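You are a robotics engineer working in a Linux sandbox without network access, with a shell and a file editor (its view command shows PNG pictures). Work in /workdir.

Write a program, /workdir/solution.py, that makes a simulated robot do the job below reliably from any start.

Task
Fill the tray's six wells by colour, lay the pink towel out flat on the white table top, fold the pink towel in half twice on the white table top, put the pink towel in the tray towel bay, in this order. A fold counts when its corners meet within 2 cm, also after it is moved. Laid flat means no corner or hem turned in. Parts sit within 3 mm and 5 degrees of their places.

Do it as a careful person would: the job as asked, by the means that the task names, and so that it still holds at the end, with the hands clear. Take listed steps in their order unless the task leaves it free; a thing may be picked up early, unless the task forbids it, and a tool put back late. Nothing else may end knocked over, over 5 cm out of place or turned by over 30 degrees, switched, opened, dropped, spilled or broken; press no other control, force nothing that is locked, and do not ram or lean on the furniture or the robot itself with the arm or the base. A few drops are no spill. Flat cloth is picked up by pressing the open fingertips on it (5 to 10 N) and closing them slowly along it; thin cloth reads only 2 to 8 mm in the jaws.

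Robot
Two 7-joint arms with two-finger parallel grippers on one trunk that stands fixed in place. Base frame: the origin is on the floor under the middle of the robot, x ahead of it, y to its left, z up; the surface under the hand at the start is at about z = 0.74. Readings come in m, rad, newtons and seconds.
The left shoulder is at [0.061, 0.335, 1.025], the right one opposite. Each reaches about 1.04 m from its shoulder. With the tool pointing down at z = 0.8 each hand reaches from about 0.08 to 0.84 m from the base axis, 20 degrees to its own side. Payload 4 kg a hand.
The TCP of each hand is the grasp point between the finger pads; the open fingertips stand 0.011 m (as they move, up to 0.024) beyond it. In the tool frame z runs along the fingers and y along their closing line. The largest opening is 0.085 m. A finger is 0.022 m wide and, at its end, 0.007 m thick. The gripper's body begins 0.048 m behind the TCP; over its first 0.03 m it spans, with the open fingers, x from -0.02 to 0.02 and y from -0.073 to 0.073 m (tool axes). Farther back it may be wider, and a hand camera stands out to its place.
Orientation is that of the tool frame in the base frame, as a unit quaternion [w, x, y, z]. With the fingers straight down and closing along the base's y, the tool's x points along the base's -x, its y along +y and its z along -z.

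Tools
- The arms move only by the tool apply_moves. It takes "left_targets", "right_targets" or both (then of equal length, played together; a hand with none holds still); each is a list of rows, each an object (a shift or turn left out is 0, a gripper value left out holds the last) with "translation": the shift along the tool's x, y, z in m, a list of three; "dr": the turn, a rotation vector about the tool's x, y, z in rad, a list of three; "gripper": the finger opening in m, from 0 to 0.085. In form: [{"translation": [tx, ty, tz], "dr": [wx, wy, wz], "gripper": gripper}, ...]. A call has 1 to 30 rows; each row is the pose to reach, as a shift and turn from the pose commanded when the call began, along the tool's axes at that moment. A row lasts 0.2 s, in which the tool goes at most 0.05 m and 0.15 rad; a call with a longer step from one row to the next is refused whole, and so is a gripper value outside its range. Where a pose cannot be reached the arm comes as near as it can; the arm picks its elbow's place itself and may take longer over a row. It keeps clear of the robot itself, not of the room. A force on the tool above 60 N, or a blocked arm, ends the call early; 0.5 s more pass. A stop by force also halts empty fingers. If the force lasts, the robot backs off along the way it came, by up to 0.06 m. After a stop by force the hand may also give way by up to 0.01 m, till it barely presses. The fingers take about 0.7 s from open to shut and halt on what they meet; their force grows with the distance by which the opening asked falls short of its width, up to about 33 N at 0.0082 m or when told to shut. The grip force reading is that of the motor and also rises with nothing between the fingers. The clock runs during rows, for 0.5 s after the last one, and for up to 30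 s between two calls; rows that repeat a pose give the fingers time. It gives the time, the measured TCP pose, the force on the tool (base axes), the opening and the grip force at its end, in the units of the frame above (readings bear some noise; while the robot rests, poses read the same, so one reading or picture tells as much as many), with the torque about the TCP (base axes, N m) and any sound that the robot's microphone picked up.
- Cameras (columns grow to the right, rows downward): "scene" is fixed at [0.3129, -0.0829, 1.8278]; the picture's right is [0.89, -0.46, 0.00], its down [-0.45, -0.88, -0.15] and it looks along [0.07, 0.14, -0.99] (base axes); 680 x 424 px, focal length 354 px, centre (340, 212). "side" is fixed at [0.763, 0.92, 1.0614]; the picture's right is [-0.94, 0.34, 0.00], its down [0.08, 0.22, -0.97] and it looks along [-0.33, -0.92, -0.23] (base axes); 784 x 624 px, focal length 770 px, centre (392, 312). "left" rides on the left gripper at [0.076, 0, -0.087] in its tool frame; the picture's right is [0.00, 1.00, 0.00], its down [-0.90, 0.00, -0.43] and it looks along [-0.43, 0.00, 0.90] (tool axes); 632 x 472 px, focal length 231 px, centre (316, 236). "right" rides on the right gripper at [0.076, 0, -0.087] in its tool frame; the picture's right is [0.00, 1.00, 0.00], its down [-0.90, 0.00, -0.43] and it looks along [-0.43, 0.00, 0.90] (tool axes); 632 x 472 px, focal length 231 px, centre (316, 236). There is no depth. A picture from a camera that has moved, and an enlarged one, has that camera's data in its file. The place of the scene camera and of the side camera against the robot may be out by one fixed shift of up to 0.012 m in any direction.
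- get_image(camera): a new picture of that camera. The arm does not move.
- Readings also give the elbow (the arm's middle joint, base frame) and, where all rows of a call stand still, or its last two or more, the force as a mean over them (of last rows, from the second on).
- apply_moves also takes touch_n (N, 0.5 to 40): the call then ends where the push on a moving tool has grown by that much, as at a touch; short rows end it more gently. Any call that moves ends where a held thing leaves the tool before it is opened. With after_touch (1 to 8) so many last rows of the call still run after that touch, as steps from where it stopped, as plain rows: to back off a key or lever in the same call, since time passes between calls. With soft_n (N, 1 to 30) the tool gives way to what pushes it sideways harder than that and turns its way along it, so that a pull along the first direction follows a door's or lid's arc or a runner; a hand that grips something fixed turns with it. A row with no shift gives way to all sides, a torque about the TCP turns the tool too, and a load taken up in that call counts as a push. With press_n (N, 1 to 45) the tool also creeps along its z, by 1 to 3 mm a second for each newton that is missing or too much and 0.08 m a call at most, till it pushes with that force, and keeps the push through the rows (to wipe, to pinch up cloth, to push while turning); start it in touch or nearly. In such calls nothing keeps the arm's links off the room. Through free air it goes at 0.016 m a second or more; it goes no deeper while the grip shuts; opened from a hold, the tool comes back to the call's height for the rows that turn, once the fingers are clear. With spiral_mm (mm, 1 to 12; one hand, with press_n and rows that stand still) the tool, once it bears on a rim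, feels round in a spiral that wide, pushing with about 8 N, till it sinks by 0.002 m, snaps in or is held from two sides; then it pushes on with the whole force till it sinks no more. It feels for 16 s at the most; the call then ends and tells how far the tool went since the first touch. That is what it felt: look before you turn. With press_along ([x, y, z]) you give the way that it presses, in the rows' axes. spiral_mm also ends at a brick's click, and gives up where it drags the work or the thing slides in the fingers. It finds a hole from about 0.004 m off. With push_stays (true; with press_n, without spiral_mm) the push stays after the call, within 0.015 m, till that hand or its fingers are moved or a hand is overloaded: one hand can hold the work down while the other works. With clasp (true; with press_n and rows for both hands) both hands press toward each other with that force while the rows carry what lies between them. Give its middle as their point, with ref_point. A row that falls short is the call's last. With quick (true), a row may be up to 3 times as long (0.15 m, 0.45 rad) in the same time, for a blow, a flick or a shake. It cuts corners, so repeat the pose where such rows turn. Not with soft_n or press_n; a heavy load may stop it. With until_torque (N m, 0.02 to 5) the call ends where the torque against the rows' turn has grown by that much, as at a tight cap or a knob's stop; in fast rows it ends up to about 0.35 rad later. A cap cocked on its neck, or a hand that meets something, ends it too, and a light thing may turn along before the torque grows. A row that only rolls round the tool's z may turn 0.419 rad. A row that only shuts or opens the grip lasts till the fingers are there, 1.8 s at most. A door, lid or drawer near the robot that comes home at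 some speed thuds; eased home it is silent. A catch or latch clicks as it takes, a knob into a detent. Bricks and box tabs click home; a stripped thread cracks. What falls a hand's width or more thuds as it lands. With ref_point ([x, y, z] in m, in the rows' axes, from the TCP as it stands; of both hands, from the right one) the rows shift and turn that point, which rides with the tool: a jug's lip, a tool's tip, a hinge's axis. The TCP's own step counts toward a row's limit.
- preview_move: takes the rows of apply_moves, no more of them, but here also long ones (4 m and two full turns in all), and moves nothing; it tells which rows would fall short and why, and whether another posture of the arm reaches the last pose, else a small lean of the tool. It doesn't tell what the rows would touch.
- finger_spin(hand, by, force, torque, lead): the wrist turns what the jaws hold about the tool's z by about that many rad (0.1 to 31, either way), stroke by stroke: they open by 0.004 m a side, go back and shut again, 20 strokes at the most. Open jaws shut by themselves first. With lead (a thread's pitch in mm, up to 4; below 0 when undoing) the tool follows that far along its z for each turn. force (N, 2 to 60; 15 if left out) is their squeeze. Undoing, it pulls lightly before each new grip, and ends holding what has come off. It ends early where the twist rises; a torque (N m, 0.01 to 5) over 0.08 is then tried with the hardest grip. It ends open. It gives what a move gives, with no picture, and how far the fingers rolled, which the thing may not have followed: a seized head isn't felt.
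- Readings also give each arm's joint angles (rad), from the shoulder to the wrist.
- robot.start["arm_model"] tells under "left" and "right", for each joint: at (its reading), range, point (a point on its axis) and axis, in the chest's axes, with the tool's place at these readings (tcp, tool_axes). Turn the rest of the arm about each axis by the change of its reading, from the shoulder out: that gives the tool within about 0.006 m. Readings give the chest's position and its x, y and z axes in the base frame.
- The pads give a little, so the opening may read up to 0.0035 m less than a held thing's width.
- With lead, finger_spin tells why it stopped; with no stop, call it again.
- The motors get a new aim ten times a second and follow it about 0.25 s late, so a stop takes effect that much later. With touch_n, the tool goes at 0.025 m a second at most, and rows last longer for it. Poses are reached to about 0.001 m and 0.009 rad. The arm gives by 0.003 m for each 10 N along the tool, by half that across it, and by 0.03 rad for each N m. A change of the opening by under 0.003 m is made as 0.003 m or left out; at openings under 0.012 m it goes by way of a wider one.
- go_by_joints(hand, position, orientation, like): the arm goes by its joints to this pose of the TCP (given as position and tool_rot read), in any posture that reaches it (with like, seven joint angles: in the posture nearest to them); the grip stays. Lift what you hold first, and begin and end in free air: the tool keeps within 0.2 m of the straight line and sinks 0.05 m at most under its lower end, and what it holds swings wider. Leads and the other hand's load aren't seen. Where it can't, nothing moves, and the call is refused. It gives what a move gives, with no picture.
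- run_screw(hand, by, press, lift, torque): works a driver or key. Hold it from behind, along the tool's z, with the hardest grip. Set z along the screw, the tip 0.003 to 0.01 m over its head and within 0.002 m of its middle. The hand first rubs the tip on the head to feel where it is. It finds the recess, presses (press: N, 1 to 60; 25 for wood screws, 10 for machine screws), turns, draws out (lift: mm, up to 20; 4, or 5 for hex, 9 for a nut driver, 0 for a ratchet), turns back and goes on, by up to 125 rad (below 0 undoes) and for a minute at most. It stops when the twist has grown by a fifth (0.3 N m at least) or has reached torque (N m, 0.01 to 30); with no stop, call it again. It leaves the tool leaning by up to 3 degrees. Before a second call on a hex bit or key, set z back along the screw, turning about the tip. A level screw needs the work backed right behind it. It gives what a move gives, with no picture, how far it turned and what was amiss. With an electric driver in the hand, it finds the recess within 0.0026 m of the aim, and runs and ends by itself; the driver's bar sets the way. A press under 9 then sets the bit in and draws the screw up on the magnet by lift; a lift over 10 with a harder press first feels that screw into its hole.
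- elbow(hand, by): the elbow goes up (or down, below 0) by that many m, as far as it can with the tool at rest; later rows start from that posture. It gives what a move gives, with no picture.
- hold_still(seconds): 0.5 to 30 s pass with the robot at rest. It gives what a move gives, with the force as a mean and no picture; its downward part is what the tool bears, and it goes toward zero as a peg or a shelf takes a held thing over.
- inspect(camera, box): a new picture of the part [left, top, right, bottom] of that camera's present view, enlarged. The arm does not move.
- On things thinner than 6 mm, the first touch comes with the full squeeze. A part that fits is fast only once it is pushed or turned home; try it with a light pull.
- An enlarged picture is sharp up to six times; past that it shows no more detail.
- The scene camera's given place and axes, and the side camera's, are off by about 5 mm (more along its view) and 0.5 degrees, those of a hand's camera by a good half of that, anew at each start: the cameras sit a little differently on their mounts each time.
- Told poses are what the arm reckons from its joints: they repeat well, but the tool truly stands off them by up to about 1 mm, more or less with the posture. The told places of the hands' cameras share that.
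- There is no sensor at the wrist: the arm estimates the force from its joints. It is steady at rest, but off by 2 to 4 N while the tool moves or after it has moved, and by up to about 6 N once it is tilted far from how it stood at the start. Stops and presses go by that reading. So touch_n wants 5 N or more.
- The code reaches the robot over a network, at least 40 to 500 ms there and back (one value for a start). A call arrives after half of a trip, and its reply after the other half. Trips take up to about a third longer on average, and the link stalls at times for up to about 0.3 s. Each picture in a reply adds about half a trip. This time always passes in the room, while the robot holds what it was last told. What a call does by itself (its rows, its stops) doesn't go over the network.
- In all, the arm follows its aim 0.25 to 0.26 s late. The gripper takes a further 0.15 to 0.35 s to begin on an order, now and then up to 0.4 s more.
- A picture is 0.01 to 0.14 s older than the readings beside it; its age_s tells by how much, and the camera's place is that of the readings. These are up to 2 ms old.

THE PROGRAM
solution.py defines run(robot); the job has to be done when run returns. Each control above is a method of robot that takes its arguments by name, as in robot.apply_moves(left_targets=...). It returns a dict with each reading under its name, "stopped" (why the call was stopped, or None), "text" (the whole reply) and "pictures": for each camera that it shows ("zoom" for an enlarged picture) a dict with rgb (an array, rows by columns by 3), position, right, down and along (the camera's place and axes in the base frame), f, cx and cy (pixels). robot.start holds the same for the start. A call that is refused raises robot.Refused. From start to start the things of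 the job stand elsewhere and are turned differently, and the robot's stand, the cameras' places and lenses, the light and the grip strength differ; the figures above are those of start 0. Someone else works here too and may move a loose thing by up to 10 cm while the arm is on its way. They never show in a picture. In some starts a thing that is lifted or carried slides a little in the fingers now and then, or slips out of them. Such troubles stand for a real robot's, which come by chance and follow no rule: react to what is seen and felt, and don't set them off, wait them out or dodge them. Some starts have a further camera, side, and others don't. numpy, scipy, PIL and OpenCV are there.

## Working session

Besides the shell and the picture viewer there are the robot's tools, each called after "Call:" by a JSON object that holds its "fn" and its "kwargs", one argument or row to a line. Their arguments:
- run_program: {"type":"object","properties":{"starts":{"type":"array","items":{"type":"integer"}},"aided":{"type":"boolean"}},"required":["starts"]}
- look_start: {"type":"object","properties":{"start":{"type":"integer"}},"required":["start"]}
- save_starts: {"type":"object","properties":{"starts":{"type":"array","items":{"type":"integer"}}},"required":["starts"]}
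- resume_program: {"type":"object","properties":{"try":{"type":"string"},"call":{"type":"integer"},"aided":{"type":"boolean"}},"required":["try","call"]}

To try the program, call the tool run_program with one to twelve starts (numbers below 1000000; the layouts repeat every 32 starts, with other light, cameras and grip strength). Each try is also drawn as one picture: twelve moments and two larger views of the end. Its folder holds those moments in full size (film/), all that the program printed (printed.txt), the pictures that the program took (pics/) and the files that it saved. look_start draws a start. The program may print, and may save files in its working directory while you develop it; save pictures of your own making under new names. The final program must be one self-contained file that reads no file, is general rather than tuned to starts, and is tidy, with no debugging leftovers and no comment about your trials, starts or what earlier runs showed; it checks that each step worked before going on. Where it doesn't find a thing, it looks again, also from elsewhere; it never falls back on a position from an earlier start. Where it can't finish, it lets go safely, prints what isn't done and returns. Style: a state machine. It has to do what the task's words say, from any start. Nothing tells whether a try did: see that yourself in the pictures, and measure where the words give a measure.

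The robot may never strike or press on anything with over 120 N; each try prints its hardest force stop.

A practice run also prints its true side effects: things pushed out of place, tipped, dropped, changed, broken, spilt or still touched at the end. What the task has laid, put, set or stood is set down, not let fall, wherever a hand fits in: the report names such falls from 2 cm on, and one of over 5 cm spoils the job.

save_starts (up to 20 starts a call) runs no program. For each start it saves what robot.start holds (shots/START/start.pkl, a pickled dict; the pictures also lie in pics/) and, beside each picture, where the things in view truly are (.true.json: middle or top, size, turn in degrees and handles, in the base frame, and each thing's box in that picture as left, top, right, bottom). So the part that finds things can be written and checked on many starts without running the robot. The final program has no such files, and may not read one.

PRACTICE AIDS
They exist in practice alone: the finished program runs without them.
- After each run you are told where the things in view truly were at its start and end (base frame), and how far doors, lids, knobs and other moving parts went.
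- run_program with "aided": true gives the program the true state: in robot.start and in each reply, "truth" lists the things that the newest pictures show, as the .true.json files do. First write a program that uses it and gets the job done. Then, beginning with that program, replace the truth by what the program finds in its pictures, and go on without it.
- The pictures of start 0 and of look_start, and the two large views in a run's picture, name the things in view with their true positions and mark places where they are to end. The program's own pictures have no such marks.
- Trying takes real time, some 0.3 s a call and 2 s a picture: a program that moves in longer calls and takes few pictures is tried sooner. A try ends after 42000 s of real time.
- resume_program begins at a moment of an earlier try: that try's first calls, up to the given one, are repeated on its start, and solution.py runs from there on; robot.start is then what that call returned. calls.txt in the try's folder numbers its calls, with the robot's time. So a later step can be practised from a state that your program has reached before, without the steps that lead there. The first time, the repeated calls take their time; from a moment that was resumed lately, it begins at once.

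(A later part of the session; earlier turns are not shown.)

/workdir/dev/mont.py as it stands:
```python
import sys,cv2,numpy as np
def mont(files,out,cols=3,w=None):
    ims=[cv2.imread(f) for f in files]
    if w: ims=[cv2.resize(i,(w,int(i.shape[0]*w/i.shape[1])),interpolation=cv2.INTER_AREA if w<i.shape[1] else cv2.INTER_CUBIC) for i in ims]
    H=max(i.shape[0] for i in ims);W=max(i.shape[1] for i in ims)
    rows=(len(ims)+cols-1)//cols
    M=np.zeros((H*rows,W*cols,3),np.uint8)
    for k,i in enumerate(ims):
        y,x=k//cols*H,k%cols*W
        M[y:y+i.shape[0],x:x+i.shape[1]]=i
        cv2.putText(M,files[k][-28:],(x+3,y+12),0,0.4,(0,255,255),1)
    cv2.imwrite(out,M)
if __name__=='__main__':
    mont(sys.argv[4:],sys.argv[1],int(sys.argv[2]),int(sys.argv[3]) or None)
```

View /workdir/dev/m1.png

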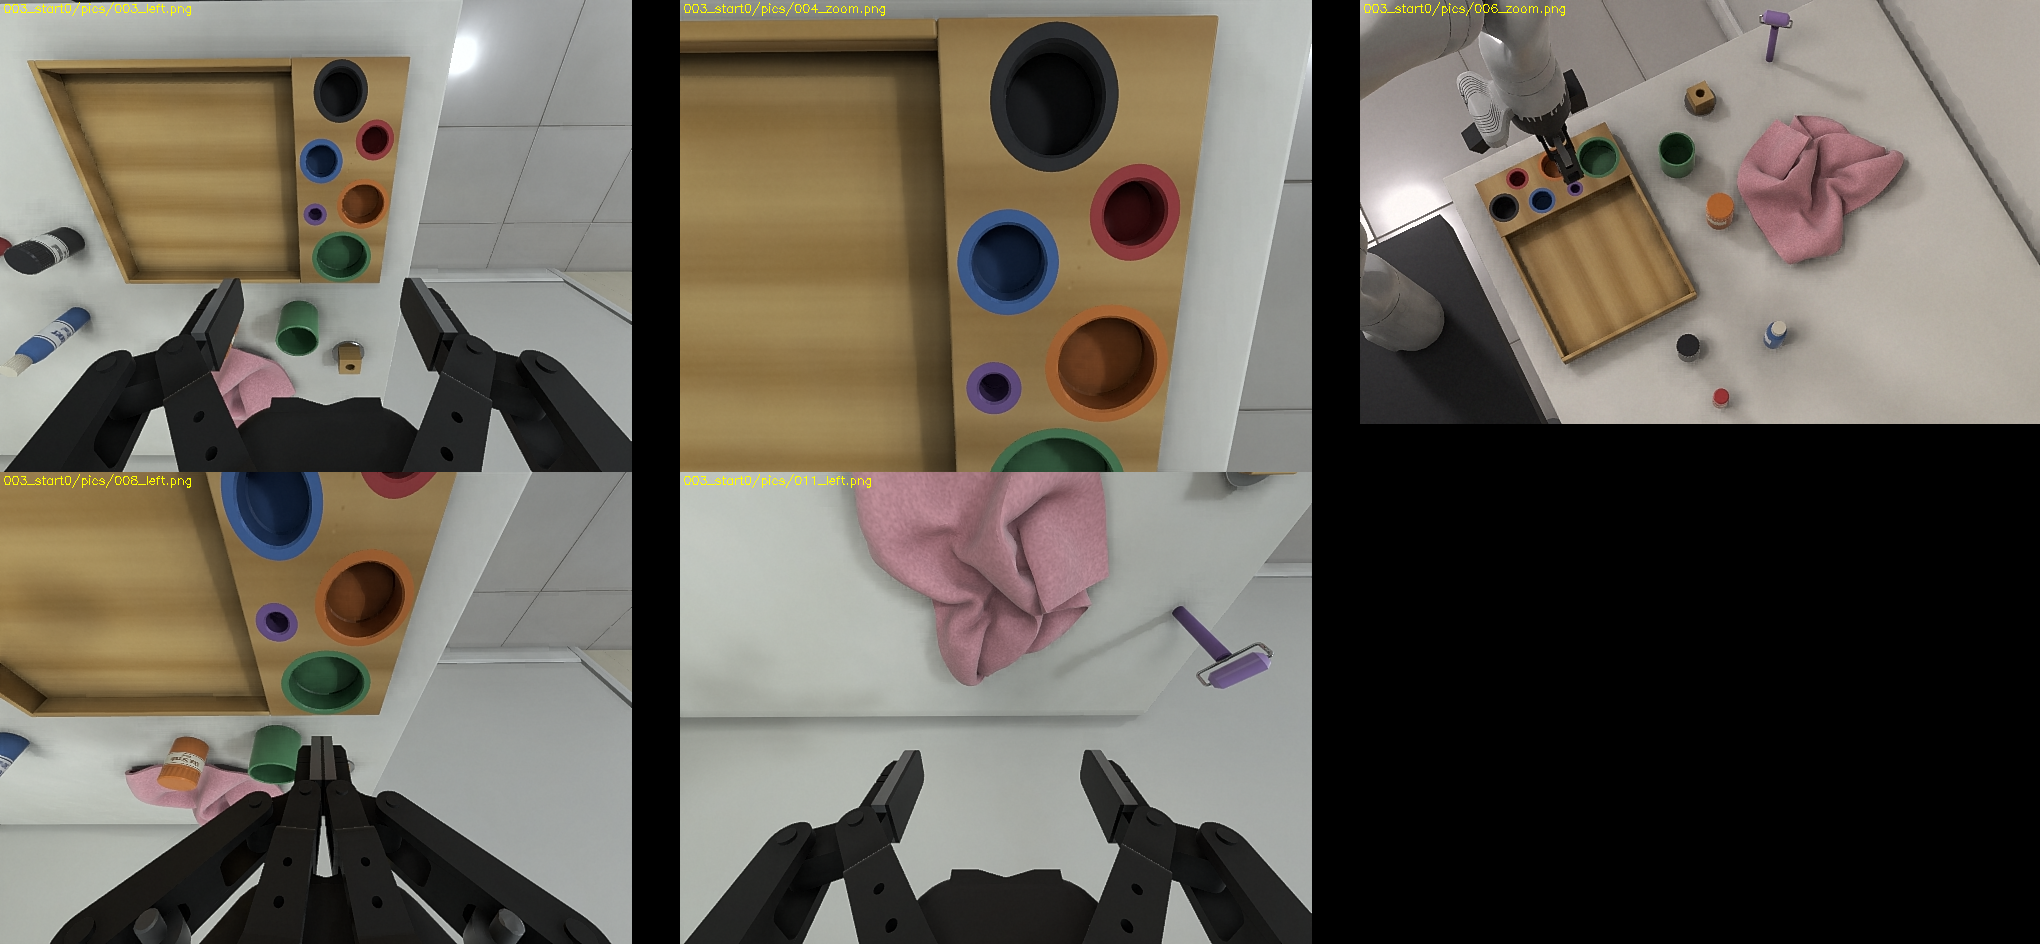

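View /workdir/runs/003_start0/film.png

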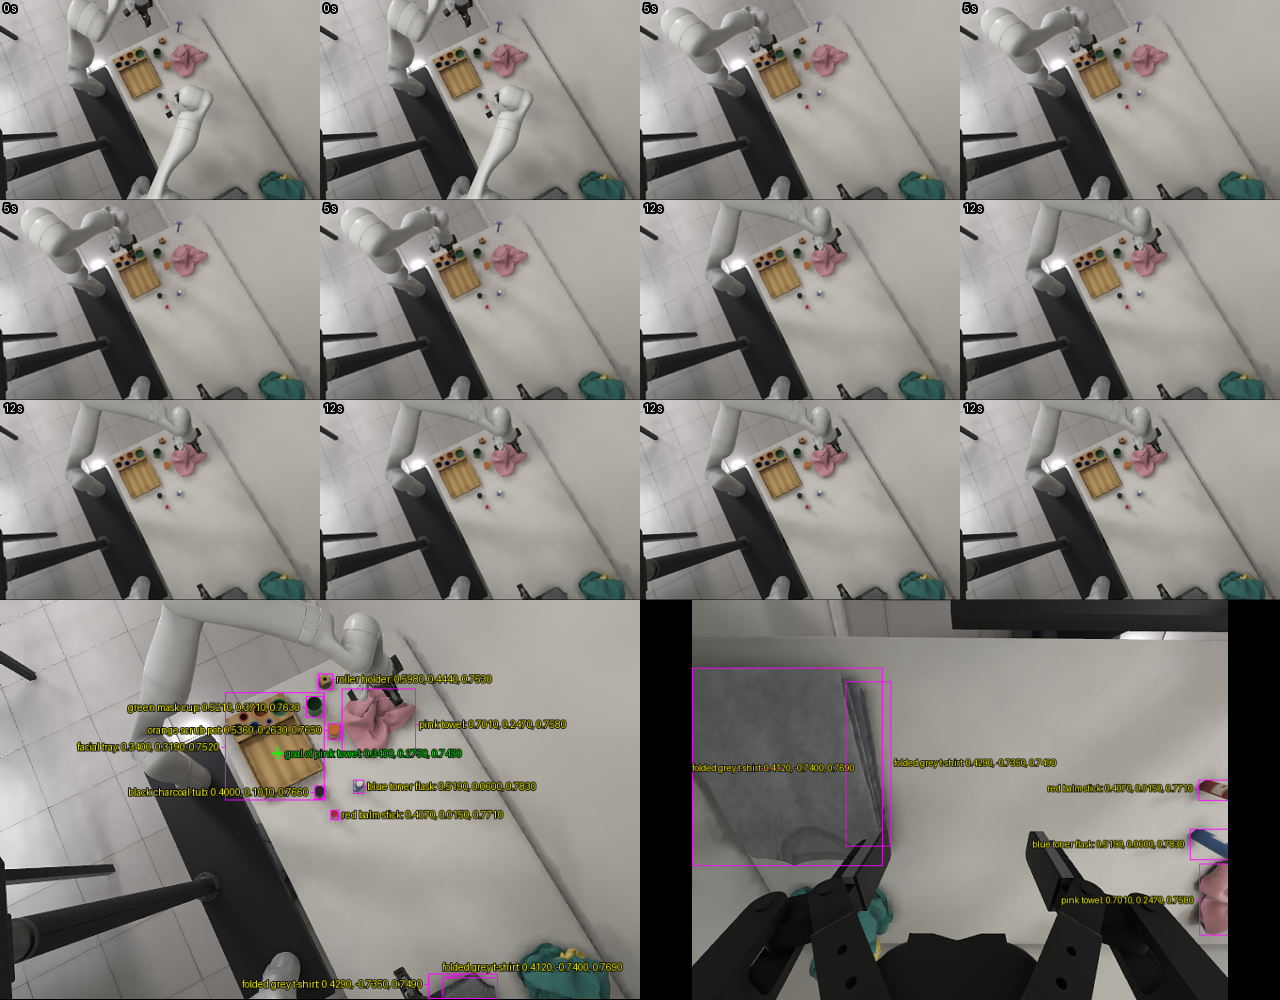

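```bash
cd /workdir; cat > dev/util.py <<'E'
import json,cv2,numpy as np,pickle,glob
np.set_printoptions(precision=4,suppress=True,linewidth=200)
def load(p):
    p=p.replace('.png','')
    d=json.load(open(p+'.json'))
    d={k:(np.array(v) if isinstance(v,list) else v) for k,v in d.items()}
    d['rgb']=cv2.imread(p+'.png')[...,::-1].copy()
    return d
def proj(c,P):
    d=np.asarray(P)-c['position']; z=d@c['along']
    return np.stack([c['cx']+c['f']*(d@c['right'])/z,c['cy']+c['f']*(d@c['down'])/z],-1)
def rect(c,x0,x1,y0,y1,z,res):
    xs=np.arange(x1,x0,-res);ys=np.arange(y1,y0,-res)
    X,Y=np.meshgrid(xs,ys,indexing='ij')
    uv=proj(c,np.stack([X,Y,X*0+z],-1)).astype(np.float32)-0.5
    return cv2.remap(c['rgb'],uv[...,0],uv[...,1],cv2.INTER_LINEAR)
def save(n,rgb): cv2.imwrite(n,np.ascontiguousarray(rgb[...,::-1]))
E
cat > dev/t1.py <<'E'
from util import *
o=[]
for n in ['003_left','004_zoom']:
    c=load('../runs/003_start0/pics/'+n)
    im=rect(c,0.22,0.46,0.37,0.49,0.764,0.00025)
    for k in range(0,im.shape[0],40): cv2.line(im,(0,k),(8,k),(255,255,255),1)
    for k in range(0,im.shape[1],40): cv2.line(im,(k,0),(k,8),(255,255,255),1)
    o.append(im)
save('m1.png',np.hstack(o))
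E
cd dev; python3 t1.py
```

```text
(no output)
```

View /workdir/dev/m1.png

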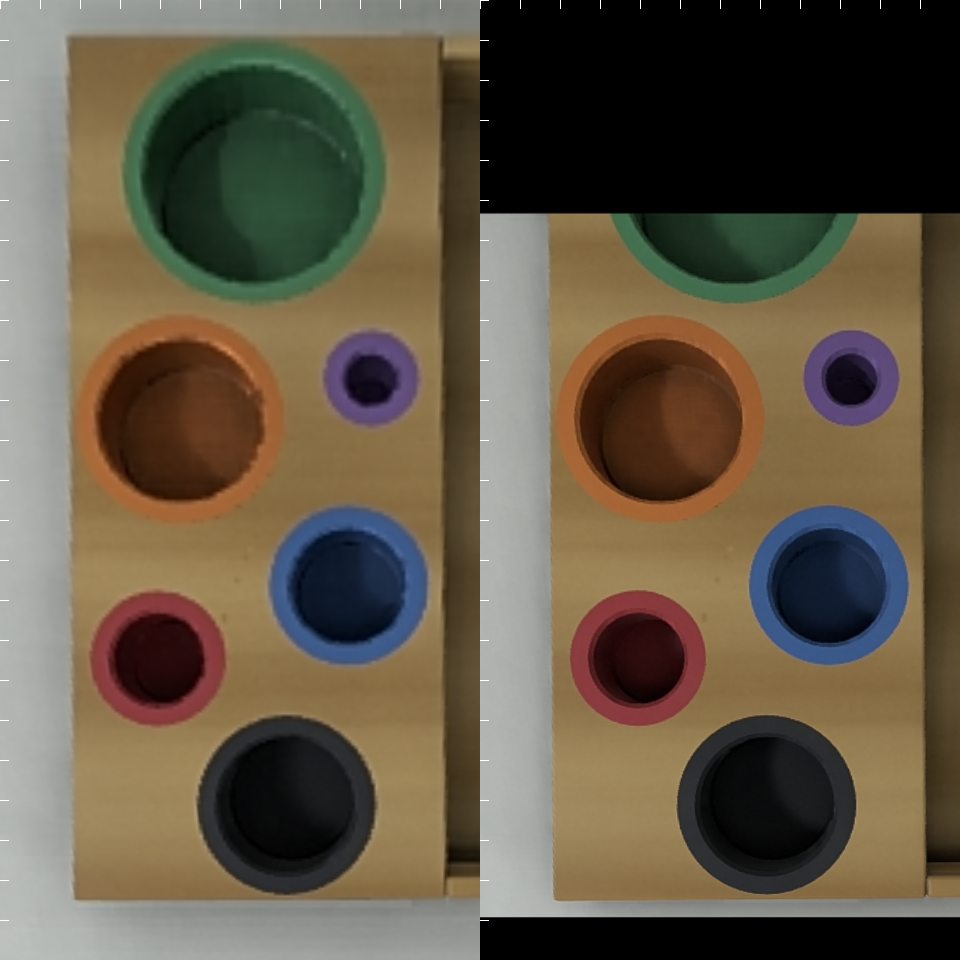

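```bash
cd /workdir
cat > dev/lib0.py <<'E'
import math
import numpy as np
import cv2
from scipy.spatial.transform import Rotation

HANDS = ("left", "right")
DOWN = np.diag([-1.0, 1.0, -1.0])
TABLE = 0.74
D = math.radians

def rot_of(q):
    return Rotation.from_quat([q[1], q[2], q[3], q[0]]).as_matrix()

class Pose:
    def __init__(self, xyz, yaw=0.0, lean=(0.0, 0.0), grip=None):
        self.xyz = np.array(xyz, float); self.yaw = float(yaw); self.lean = np.array(lean, float); self.grip = grip
    @property
    def rot(self):
        swing = Rotation.from_rotvec([self.lean[1], -self.lean[0], 0.0])
        return (swing * Rotation.from_rotvec([0, 0, self.yaw])).as_matrix() @ DOWN
    def but(self, xyz=None, yaw=None, lean=None, grip=None, z=None, by=(0, 0, 0)):
        p = Pose(self.xyz if xyz is None else xyz, self.yaw if yaw is None else yaw, self.lean if lean is None else lean, grip)
        if z is not None: p.xyz[2] = z
        p.xyz += by
        return p
    def towards(self, o, t):
        g = o.grip if self.grip is None or o.grip is None else self.grip + t * (o.grip - self.grip)
        return Pose(self.xyz + t * (o.xyz - self.xyz), self.yaw + t * (o.yaw - self.yaw), self.lean + t * (o.lean - self.lean), g)
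    @staticmethod
    def of(xyz, rot, near_yaw):
        z = rot[:, 2]; s = np.hypot(z[0], z[1])
        lean = z[:2] / max(s, 1e-9) * math.atan2(s, -z[2])
        m = Rotation.from_rotvec([lean[1], -lean[0], 0.0]).as_matrix().T @ rot @ DOWN
        yaw = math.atan2(m[1, 0], m[0, 0])
        return Pose(xyz, near_yaw + (yaw - near_yaw + math.pi) % (2 * math.pi) - math.pi, lean)

class Arms:
    def __init__(self, robot):
        self.robot = robot; self.pose = {}; self.grip = {h: 0.085 for h in HANDS}
        self.note(robot.start)
    def note(self, r):
        self.last = r
        for h in HANDS:
            if h + "_position" in r:
                if h in self.pose: near = self.pose[h].yaw
                else:
                    q = r[h + "_joint angles"]; s = 1 if h == 'left' else -1
                    near = -s * (q[6] + q[0]) - 2.4
                self.pose[h] = Pose.of(r[h + "_position"], rot_of(r[h + "_tool_rot"]), near)
        return r
    def rows(self, h, poses):
        p0 = self.pose[h]; R0 = p0.rot; rows = []
        for p in poses:
            row = {"translation": (R0.T @ (p.xyz - p0.xyz)).tolist(), "dr": Rotation.from_matrix(R0.T @ p.rot).as_rotvec().tolist()}
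            if p.grip is not None: row["gripper"] = float(np.clip(p.grip, 0, 0.085))
            rows.append(row)
        return rows
    def move(self, ways, speed=0.22, turn=0.6, slow_grip=False, rest=0, **opts):
        ways = {h: (w if isinstance(w, list) else [w]) for h, w in ways.items()}
        at = {h: self.pose[h].but(grip=self.grip[h] if slow_grip else None) for h in ways}
        tr = {h: [] for h in ways}
        for k in range(len(next(iter(ways.values())))):
            n = 1
            for h in ways:
                a, b = at[h], ways[h][k]
                ang = math.hypot(b.yaw - a.yaw, np.linalg.norm(b.lean - a.lean))
                n = max(n, math.ceil(np.linalg.norm(b.xyz - a.xyz) / (speed * 0.2)), math.ceil(ang / (turn * 0.2)))
                if slow_grip and b.grip is not None and a.grip is not None: n = max(n, math.ceil(abs(b.grip - a.grip) / (slow_grip * 0.2)))
            for h in ways:
                tr[h] += [at[h].towards(ways[h][k], (i + 1) / n) for i in range(n)]
                at[h] = ways[h][k] if slow_grip else ways[h][k].but()
        for h in ways: tr[h] += [tr[h][-1]] * rest
        n = len(next(iter(tr.values()))); parts = math.ceil(n / 30); size = math.ceil(n / parts)
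        for i in range(0, n, size):
            args = {h + "_targets": self.rows(h, tr[h][i:i + size]) for h in ways}
            r = self.robot.apply_moves(**args, **opts)
            for h in ways:
                self.pose[h] = tr[h][i:i + size][-1]
                for p in tr[h][i:i + size]:
                    if p.grip is not None: self.grip[h] = p.grip
            self.note(r)
            if r["stopped"]: print('STOPPED', r['stopped']); break
        for h in ways:
            e = np.linalg.norm(self.pose[h].xyz - tr[h][-1].xyz)
            if e > 0.004 and not opts: print('SHORT', h, round(e, 4), [l for l in r['text'].split('\n') if ':' not in l or 'short' in l])
        return r

def towel(robot, cam='scene', tag=''):
    r = robot.get_image(camera=cam)
    for t in r.get('truth', []):
        if t['name'] == 'pink towel':
            c = np.array(t['own_corners'])
            print(tag, 'own', c.tolist(), 'open', t['lies_open'], 'top', t['top_z'], 'sides', np.linalg.norm(c - np.roll(c, 1, 0), axis=1).round(3), {k: v for k, v in t.items() if k not in ('name', 'centre', 'corners', 'top_z', 'own_corners', 'lies_open', 'box')})
            return c
def say(A, tag=''):
    r = A.last
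    print(tag, 't', r['time'], *[f"| {h} {r[h+'_position']} F{r[h+'_force']} w{r[h+'_grip_width']} g{r[h+'_grasp_force']}" for h in HANDS], r['stopped'] or '', r.get('sound', ''))
E
cat > dev/e1.py <<'E'
def run(robot):
    import time
    A=Arms(robot); print({h:A.pose[h].yaw for h in HANDS})
    c=towel(robot)
    p=c[3]+[0.0,-0.015,0]
    A.move({'left':Pose([p[0],p[1],0.85],D(-90),grip=0.04),'right':Pose([0.45,-0.35,1.0],D(-90),(0,0.6))})
    robot.get_image(camera='left')
    A.move({'left':A.pose['left'].but(z=0.785)})
    r=A.move({'left':A.pose['left'].but(z=0.745)},touch_n=6);say(A,'touch'); print(r['text'])
    robot.get_image(camera='left');robot.get_image(camera='side')
    t=time.time()
    r=A.move({'left':A.pose['left'].but(grip=0.0)},slow_grip=0.025,rest=3,press_n=7);say(A,'pinch');print(r['text'],time.time()-t)
    robot.get_image(camera='left');robot.get_image(camera='side')
    t=time.time()
    A.move({'left':A.pose['left'].but(z=0.9)},speed=0.12);say(A,'lift');print(time.time()-t)
    towel(robot,'side')
    t=time.time()
    A.move({'left':Pose([0.62,0.25,1.2],D(-90),(0.7,0))},speed=0.15);say(A,'lift');print(time.time()-t)
    towel(robot,'side')
    A.move({'left':Pose([0.55,0.0,1.25],D(-90),(0.6,-0.5))},speed=0.15,rest=5);say(A,'lift')
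    towel(robot,'side');towel(robot,'right');towel(robot,'scene')
    A.move({'left':Pose([0.55,0.0,1.25],D(-180),(0.6,-0.5))},speed=0.15,rest=5);say(A,'lift')
    towel(robot,'side');towel(robot,'right')
    A.move({'left':Pose([0.55,0.0,1.25],D(-270),(0.6,-0.5))},speed=0.15,rest=5);say(A,'lift')
    towel(robot,'side');towel(robot,'right')
E
cat dev/lib0.py dev/e1.py > solution.py
```

```text
(no output)
```

Call:
{"fn": "run_program", "kwargs": {
  "starts": [0],
  "aided": true
}}

```text
start 0: the program ran to its end; ended at 32 s after 24 calls; force stops 0; side effects: pink towel is still touched; picture: runs/004_start0/film.png
truly, at the start (base frame, m): green mask cup middle [0.521, 0.371, 0.763], turned -109.0 degrees; orange scrub pot middle [0.536, 0.263, 0.765], turned -120.0 degrees; blue toner flask middle [0.519, 0.06, 0.783], turned -178.0 degrees; black charcoal tub middle [0.4, 0.101, 0.766], turned 156.0 degrees; red balm stick middle [0.407, 0.015, 0.771], turned -91.0 degrees; purple face roller middle [0.727, 0.457, 0.796], turned 141.0 degrees; pink towel middle [0.701, 0.247, 0.758], its own corners [[0.716, 0.259, 0.743], [0.82, 0.229, 0.743], [0.614, 0.176, 0.743], [0.686, 0.359, 0.748]], 37% lying open; white table top top [0.558, -0.206, 0.74], turned 90.0 degrees; tray towel bay top [0.34, 0.275, 0.745], turned 90.0 degrees; roller holder middle [0.598, 0.444, 0.753], turned -90.0 degrees; facial tray middle [0.34, 0.319, 0.752], turned -90.0 degrees
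truly, at the end (base frame, m): green mask cup middle [0.521, 0.371, 0.763], turned -109.0 degrees; orange scrub pot middle [0.536, 0.263, 0.765], turned -120.0 degrees; blue toner flask middle [0.519, 0.06, 0.783], turned -178.0 degrees; black charcoal tub middle [0.4, 0.101, 0.766], turned 156.0 degrees; red balm stick middle [0.407, 0.015, 0.771], turned -91.0 degrees; purple face roller middle [0.727, 0.457, 0.796], turned 141.0 degrees; pink towel middle [0.573, -0.008, 1.071], its own corners [[0.567, -0.009, 1.081], [0.558, 0.04, 0.884], [0.598, -0.043, 0.946], [0.557, -0.025, 1.247]], 12% lying open; white table top top [0.558, -0.206, 0.74], turned 90.0 degrees; tray towel bay top [0.34, 0.275, 0.745], turned 90.0 degrees
, 0.46]
right_grip_width: 0.0853
right_grasp_force: 0.0
right_joint angles: [-0.483, 0.401, -0.019, 1.696, -0.536, 1.374, 2.234]
right_elbow: [0.203, -0.4108, 1.412]
left joints allow a turn about the tool's z of: [5.061, -1.92]
chest position: [-0.0001, -0.0001, 1.0248]
chest axes: [[1.0, 0.0, 0.0001], [0.0, 1.0, 0.0001], [-0.0001, -0.0001, 1.0]] 48.47013783454895
lift t 16.6 | left [0.6867, 0.3444, 0.8971] F[-0.7, -1.4, -1.0] w0.0067 g11.7 | right [0.4499, -0.3504, 0.9997] F[3.5, 0.6, -0.8] w0.0853 g0.0  
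10.656895637512207
 own [[0.713, 0.295, 0.743], [0.812, 0.253, 0.756], [0.615, 0.181, 0.743], [0.688, 0.364, 0.882]] open 0.3 top 0.902 sides [0.157 0.108 0.21  0.241] {}
lift t 19.5 | left [0.6187, 0.25, 1.199] F[1.5, -2.3, -0.5] w0.0065 g9.0 | right [0.4499, -0.3504, 0.9996] F[4.0, -1.6, -1.4] w0.0853 g0.1  
14.993535995483398
 own [[0.64, 0.257, 1.018], [0.656, 0.225, 0.837], [0.609, 0.243, 0.884], [0.629, 0.27, 1.188]] open 0.1 top 1.198 sides [0.171 0.185 0.069 0.306] {}
lift t 22.9 | left [0.5499, -0.0005, 1.2493] F[2.1, -2.6, -1.0] w0.0059 g9.0 | right [0.4498, -0.3505, 0.9997] F[5.0, -1.2, -1.1] w0.0853 g0.0  
 own [[0.562, -0.012, 1.069], [0.571, -0.027, 0.892], [0.537, -0.042, 0.943], [0.562, 0.01, 1.23]] open 0.1 top 1.261 sides [0.162 0.178 0.063 0.293] {}
 own [[0.564, -0.009, 1.069], [0.574, -0.02, 0.892], [0.541, -0.039, 0.943], [0.562, 0.01, 1.23]] open 0.1 top 1.261 sides [0.162 0.178 0.064 0.292] {}
 own [[0.566, -0.008, 1.069], [0.576, -0.011, 0.892], [0.541, -0.037, 0.943], [0.562, 0.01, 1.23]] open 0.1 top 1.261 sides [0.162 0.177 0.067 0.292] {}
lift t 27.5 | left [0.5503, 0.0002, 1.25] F[1.2, -2.9, 0.5] w0.0059 g8.4 | right [0.4499, -0.3504, 0.9997] F[5.0, -1.3, -0.7] w0.0853 g0.1  
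 own [[0.58, -0.02, 1.077], [0.537, -0.032, 0.885], [0.616, 0.022, 0.939], [0.577, -0.003, 1.249]] open 0.11 top 1.249 sides [0.173 0.197 0.11  0.313] {}
 own [[0.581, -0.02, 1.078], [0.538, -0.032, 0.885], [0.617, 0.021, 0.939], [0.577, -0.003, 1.249]] open 0.12 top 1.249 sides [0.172 0.198 0.109 0.313] {}
lift t 32.1 | left [0.5496, -0.0, 1.2502] F[2.2, -2.8, -0.3] w0.0043 g33.1 | right [0.4499, -0.3505, 0.9997] F[4.9, -1.4, -0.7] w0.0853 g0.0  
 own [[0.566, -0.009, 1.081], [0.557, 0.04, 0.885], [0.597, -0.041, 0.946], [0.556, -0.025, 1.247]] open 0.12 top 1.247 sides [0.167 0.202 0.109 0.304] {}
 own [[0.567, -0.009, 1.081], [0.558, 0.04, 0.884], [0.597, -0.042, 0.946], [0.557, -0.025, 1.247]] open 0.12 top 1.247 sides [0.167 0.203 0.11  0.304] {}
```

```bash
cd /workdir; grep -v "^right_\|chest\|^left_" runs/004_start0/printed.txt | cut -c1-300 | head -20; ls runs/004_start0/pics/*.png | tr '\n' ' '; python3 dev/mont.py dev/m1.png 4 500 $(ls runs/004_start0/pics/*.png | grep -v "000_\|scene")
```

```text
{'left': 0.0, 'right': 0.0}
 own [[0.716, 0.259, 0.743], [0.82, 0.229, 0.743], [0.614, 0.176, 0.743], [0.686, 0.359, 0.748]] open 0.37 top 0.797 sides [0.105 0.108 0.213 0.197] {}
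STOPPED stopped in row 1 (left hand): the force on the tool changed by as much as was asked; the commanded pose now lies on the row's line, as far along as the tool got
touch t 6.6 | left [0.6871, 0.3443, 0.7684] F[-0.7, -1.1, 3.0] w0.0397 g0.0 | right [0.4498, -0.3505, 0.9997] F[3.8, 0.4, -0.9] w0.0853 g0.1 stopped in row 1 (left hand): the force on the tool changed by as much as was asked; the commanded pose now lies on the row's line, as far along as the tool go
time: 6.6
left joints allow a turn about the tool's z of: [5.061, -1.92]
stopped in row 1 (left hand): the force on the tool changed by as much as was asked; the commanded pose now lies on the row's line, as far along as the tool got
pinch t 14.7 | left [0.688, 0.3445, 0.7692] F[0.4, -0.2, 7.1] w0.0073 g12.6 | right [0.4498, -0.3505, 0.9998] F[3.7, 0.5, -0.6] w0.0853 g0.0  
time: 14.7
left joints allow a turn about the tool's z of: [5.061, -1.92]
lift t 16.6 | left [0.6867, 0.3444, 0.8971] F[-0.7, -1.4, -1.0] w0.0067 g11.7 | right [0.4499, -0.3504, 0.9997] F[3.5, 0.6, -0.8] w0.0853 g0.0  
10.656895637512207
 own [[0.713, 0.295, 0.743], [0.812, 0.253, 0.756], [0.615, 0.181, 0.743], [0.688, 0.364, 0.882]] open 0.3 top 0.902 sides [0.157 0.108 0.21  0.241] {}
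lift t 19.5 | left [0.6187, 0.25, 1.199] F[1.5, -2.3, -0.5] w0.0065 g9.0 | right [0.4499, -0.3504, 0.9996] F[4.0, -1.6, -1.4] w0.0853 g0.1  
14.993535995483398
 own [[0.64, 0.257, 1.018], [0.656, 0.225, 0.837], [0.609, 0.243, 0.884], [0.629, 0.27, 1.188]] open 0.1 top 1.198 sides [0.171 0.185 0.069 0.306] {}
lift t 22.9 | left [0.5499, -0.0005, 1.2493] F[2.1, -2.6, -1.0] w0.0059 g9.0 | right [0.4498, -0.3505, 0.9997] F[5.0, -1.2, -1.1] w0.0853 g0.0  
 own [[0.562, -0.012, 1.069], [0.571, -0.027, 0.892], [0.537, -0.042, 0.943], [0.562, 0.01, 1.23]] open 0.1 top 1.261 sides [0.162 0.178 0.063 0.293] {}
 own [[0.564, -0.009, 1.069], [0.574, -0.02, 0.892], [0.541, -0.039, 0.943], [0.562, 0.01, 1.23]] open 0.1 top 1.261 sides [0.162 0.178 0.064 0.292] {}
 own [[0.566, -0.008, 1.069], [0.576, -0.011, 0.892], [0.541, -0.037, 0.943], [0.562, 0.01, 1.23]] open 0.1 top 1.261 sides [0.162 0.177 0.067 0.292] {}
runs/004_start0/pics/000_left.png runs/004_start0/pics/000_right.png runs/004_start0/pics/000_scene.png runs/004_start0/pics/000_side.png runs/004_start0/pics/001_scene.png runs/004_start0/pics/003_left.png runs/004_start0/pics/007_left.png runs/004_start0/pics/008_side.png runs/004_start0/pics/011_left.png runs/004_start0/pics/012_side.png runs/004_start0/pics/014_side.png runs/004_start0/pics/016_side.png runs/004_start0/pics/019_side.png runs/004_start0/pics/020_right.png runs/004_start0/pics/021_scene.png runs/004_start0/pics/023_side.png runs/004_start0/pics/024_right.png runs/004_start0/pics/027_side.png runs/004_start0/pics/028_right.png 
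```

View /workdir/dev/m1.png

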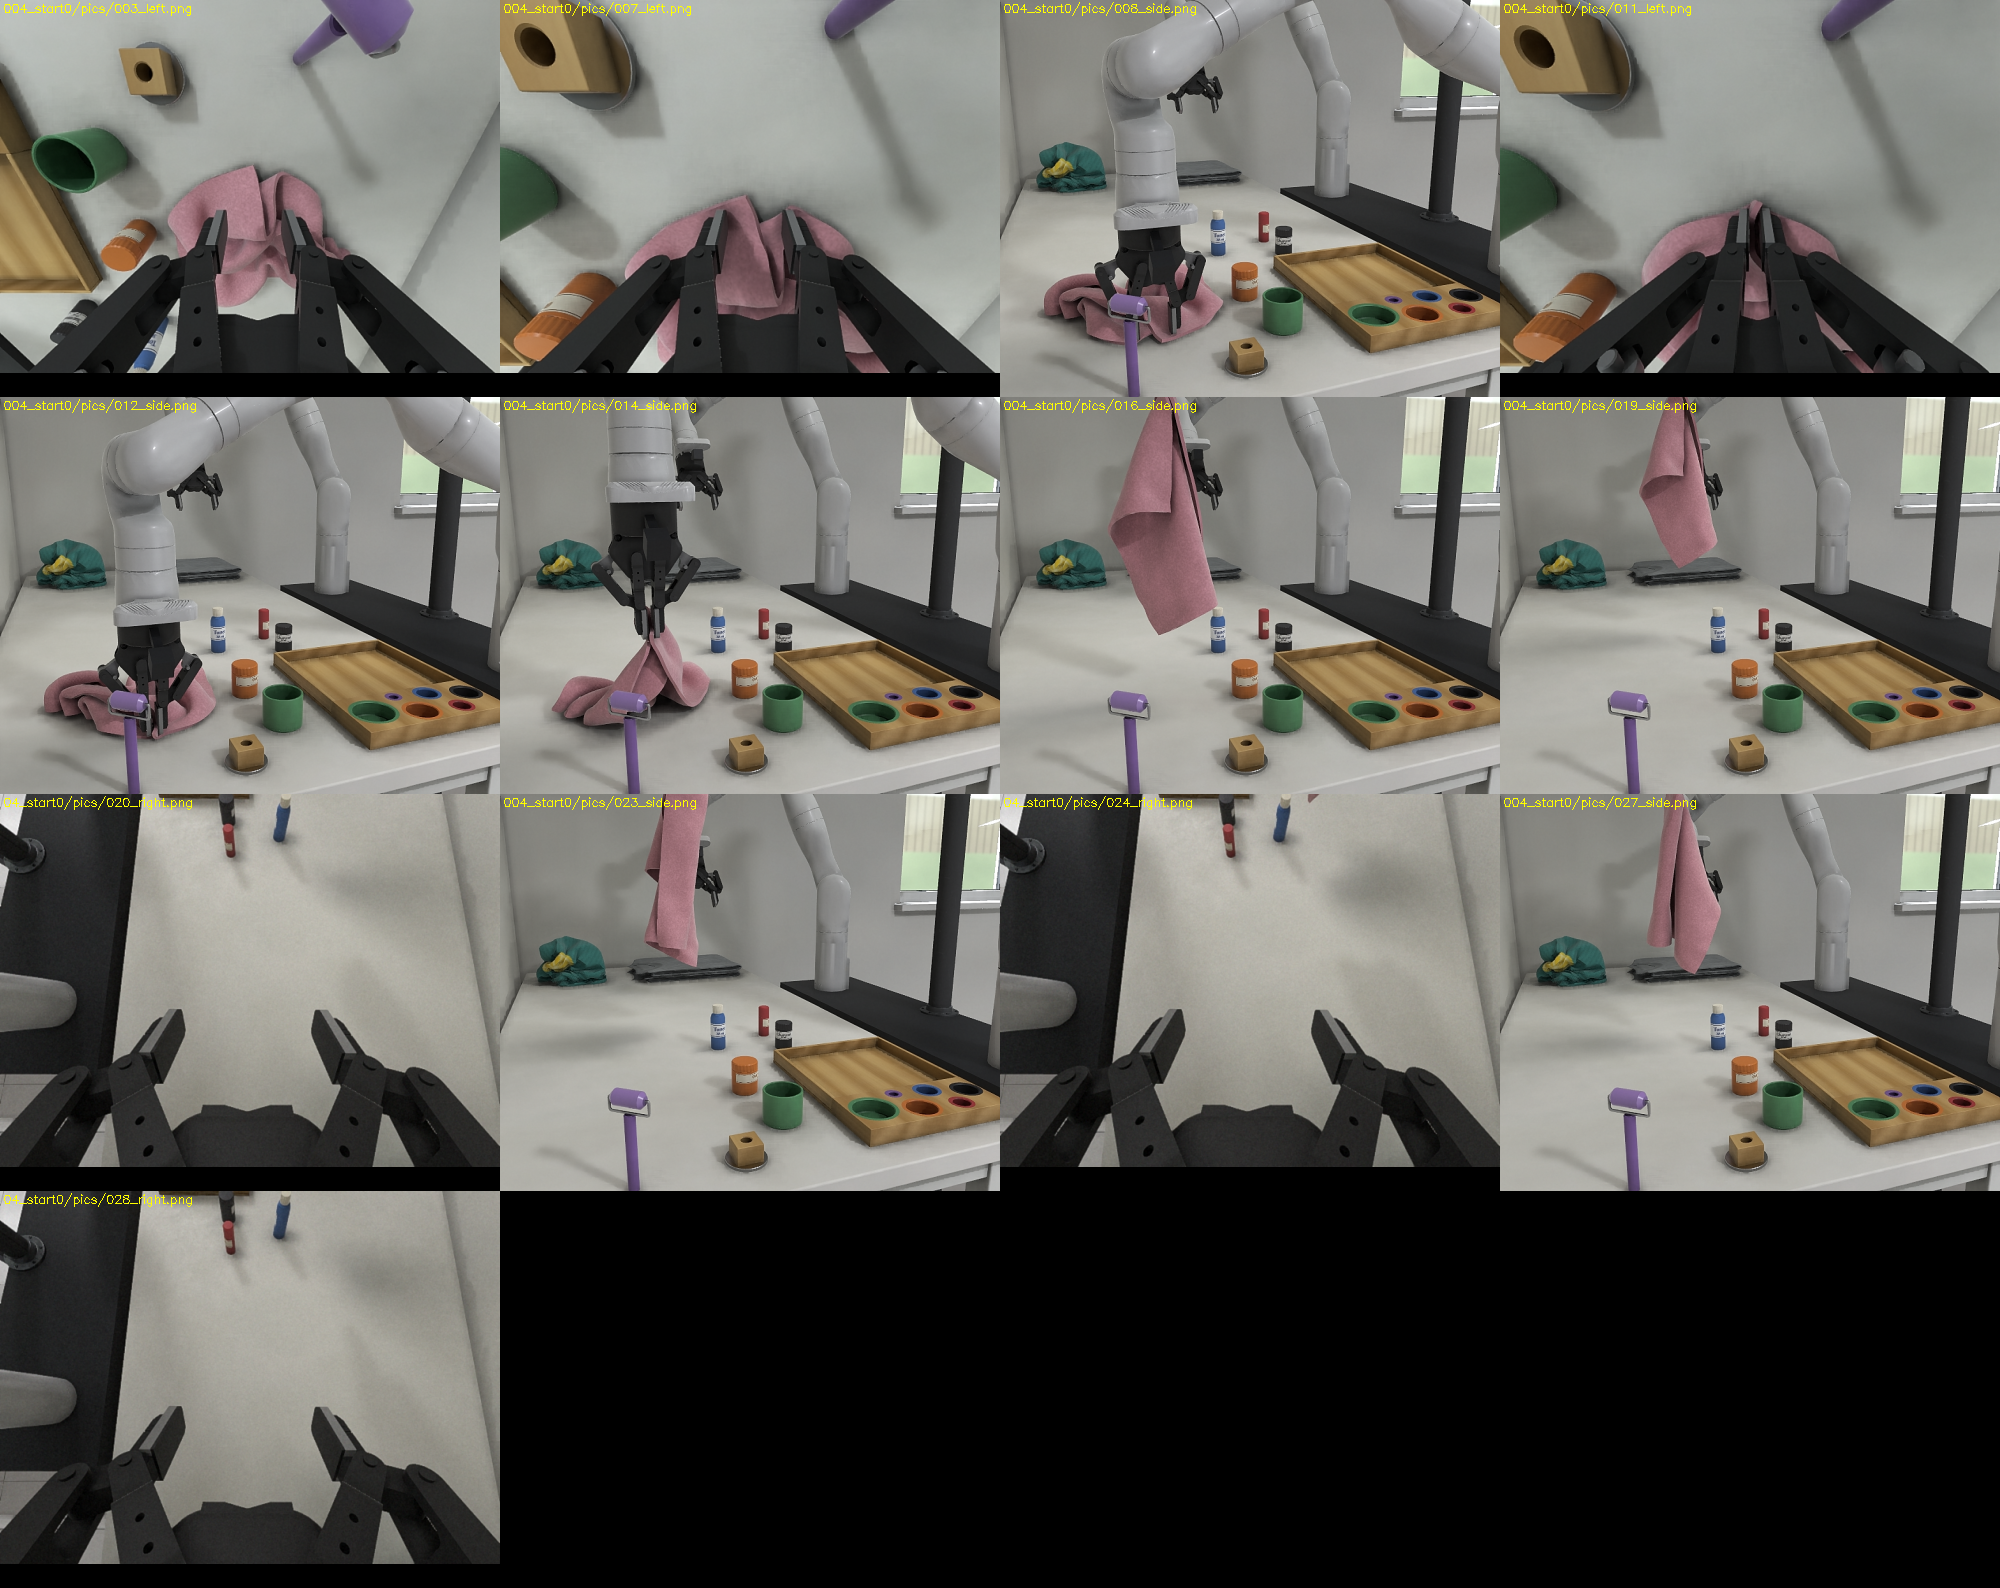

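```bash
cd /workdir
which gcc cc g++ clang; cat > dev/col.py <<'E'
from util import *
import collections
S=collections.defaultdict(list)
def lin(rgb): return (rgb.astype(np.float32)/255)**2.2
for s in range(32):
    d=pickle.load(open(f'../shots/{s}/start.pkl','rb'))
    th={}
    for f in glob.glob(f'../shots/{s}/pics/*.true.json'):
        for t in json.load(open(f))['things']: th[t['name']]=t
    tr=np.array(th['facial tray']['centre'])
    for cam in ('scene','left','right'):
        c=d['pictures'][cam]; im=cv2.GaussianBlur(c['rgb'],(0,0),0.6).astype(np.float32)+1
        H,W=im.shape[:2]
        def samp(P):
            uv=proj(c,np.atleast_2d(P)).astype(int); ok=(uv[:,0]>=0)&(uv[:,0]<W)&(uv[:,1]>=0)&(uv[:,1]<(H if cam=='scene' else 265)); uv=uv[ok]
            return im[uv[:,1],uv[:,0]]
        g=np.stack(np.meshgrid(np.linspace(.32,.85,30),np.linspace(-.3,.3,30),[.74]),-1).reshape(-1,3)
        t=samp(g)
        if len(t)<30: continue
        wb=np.median(t,0)
        def add(n,v):
            if len(v): S[n].append(np.c_[v/wb,np.full(len(v),s)])
        add('table',t[::10])
        for n,o in th.items():
            if 'foot_top_z' in o and n.split()[0] in('green','orange','blue','black','red','purple'):
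                p=np.array(o['centre']); p[2]=o['foot_top_z'][1]
                if n.startswith('blue'): p[2]-=0.024
                if n.startswith('purple'): p[2]-=0.009
                if n.startswith('green'): p[2]-=0.01
                add(n.split()[0],samp(p))
        tw=np.array(th['pink towel']['centre'])
        add('pink',samp(tw+np.random.uniform(-.04,.04,(8,3))*[1,1,0]))
        add('wood',samp(tr+[0,-.04,0]+np.random.uniform(-.08,.08,(8,3))*[1,1,0]))
        if cam=='scene': print(s,wb.round(),end='; ')
im=np.full((900,1500,3),255,np.uint8)
cols=dict(green=(0,160,0),orange=(255,120,0),blue=(0,0,255),black=(0,0,0),red=(220,0,0),purple=(140,0,200),pink=(255,120,200),wood=(170,150,40),table=(150,150,150))
print()
for n,v in S.items():
    v=np.vstack(v); L=np.log(v[:,:3]); a=L[:,0]-L[:,1]; b=(L[:,0]+L[:,1])/2-L[:,2]; l=L.mean(1)
    hue=np.degrees(np.arctan2(b*1.155,a)); sat=np.hypot(a,b*1.155)
    print(n,len(v),'hue',np.percentile(hue,[5,25,50,75,95]).round(),'sat',np.percentile(sat,[5,25,50,75,95]).round(2),'lum',np.percentile(l,[5,50,95]).round(2))
    for x,y,z in zip(a,b,l):
        cv2.circle(im,(int(400+x*300),int(500-y*300)),2,cols[n],-1)
        cv2.circle(im,(int(1000+np.hypot(x,y*1.155)*300),int(200-z*250)),2,cols[n],-1)
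save('m1.png',im)
E
cd dev; python3 col.py
```

```text
0 [164. 155. 146.]; 1 [122. 116. 110.]; 2 [143. 130. 120.]; 3 [106. 106. 105.]; 4 [135. 130. 118.]; 5 [163. 155. 144.]; 6 [143. 143. 137.]; 7 [162. 143. 133.]; 8 [154. 145. 135.]; 9 [122. 108.  98.]; 10 [143. 136. 128.]; 11 [142. 128. 119.]; 12 [126. 121. 112.]; 13 [158. 149. 139.]; 14 [156. 153. 146.]; 15 [99. 98. 90.]; 16 [136. 127. 120.]; 17 [118. 114. 112.]; 18 [158. 164. 160.]; 19 [149. 138. 132.]; 20 [142. 128. 120.]; 21 [156. 144. 133.]; 22 [136. 131. 125.]; 23 [140. 135. 127.]; 24 [109. 100.  89.]; 25 [134. 130. 129.]; 26 [132. 134. 130.]; 27 [164. 144. 131.]; 28 [128. 115. 107.]; 29 [147. 140. 132.]; 30 [137. 135. 124.]; 31 [145. 147. 138.]; 
table 5766 hue [-162. -137. -101.   70.  147.] sat [0.01 0.02 0.04 0.13 0.65] lum [-0.7  -0.    0.21]
green 84 hue [155. 164. 167. 171. 176.] sat [0.57 0.69 0.82 0.99 1.31] lum [-3.03 -2.25 -1.59]
orange 74 hue [61. 63. 64. 65. 67.] sat [0.95 1.11 1.18 1.24 1.3 ] lum [-0.72 -0.56 -0.44]
blue 66 hue [-137. -118. -111.   79.  104.] sat [0.03 0.05 0.11 0.54 0.81] lum [-0.88 -0.15  0.16]
black 76 hue [-132. -113. -101.  -91.   -2.] sat [0.03 0.07 0.1  0.14 0.18] lum [-1.64 -1.45 -0.84]
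red 77 hue [-38.  25.  26.  27.  28.] sat [0.07 0.92 1.07 1.1  1.19] lum [-0.9  -0.78  0.05]
purple 41 hue [-93. -75. -69. -64. -57.] sat [0.06 0.3  0.39 0.43 0.49] lum [-0.51 -0.25 -0.01]
pink 259 hue [ 4. 10. 13. 16. 22.] sat [0.27 0.31 0.34 0.37 0.47] lum [-1.21 -0.43 -0.12]
wood 709 hue [69. 70. 71. 73. 76.] sat [0.48 0.54 0.59 0.64 0.71] lum [-0.56 -0.31 -0.02]which: no gcc in (/usr/local/sbin:/usr/local/bin:/usr/sbin:/usr/bin:/sbin:/bin)
which: no cc in (/usr/local/sbin:/usr/local/bin:/usr/sbin:/usr/bin:/sbin:/bin)
which: no g++ in (/usr/local/sbin:/usr/local/bin:/usr/sbin:/usr/bin:/sbin:/bin)
which: no clang in (/usr/local/sbin:/usr/local/bin:/usr/sbin:/usr/bin:/sbin:/bin)
```

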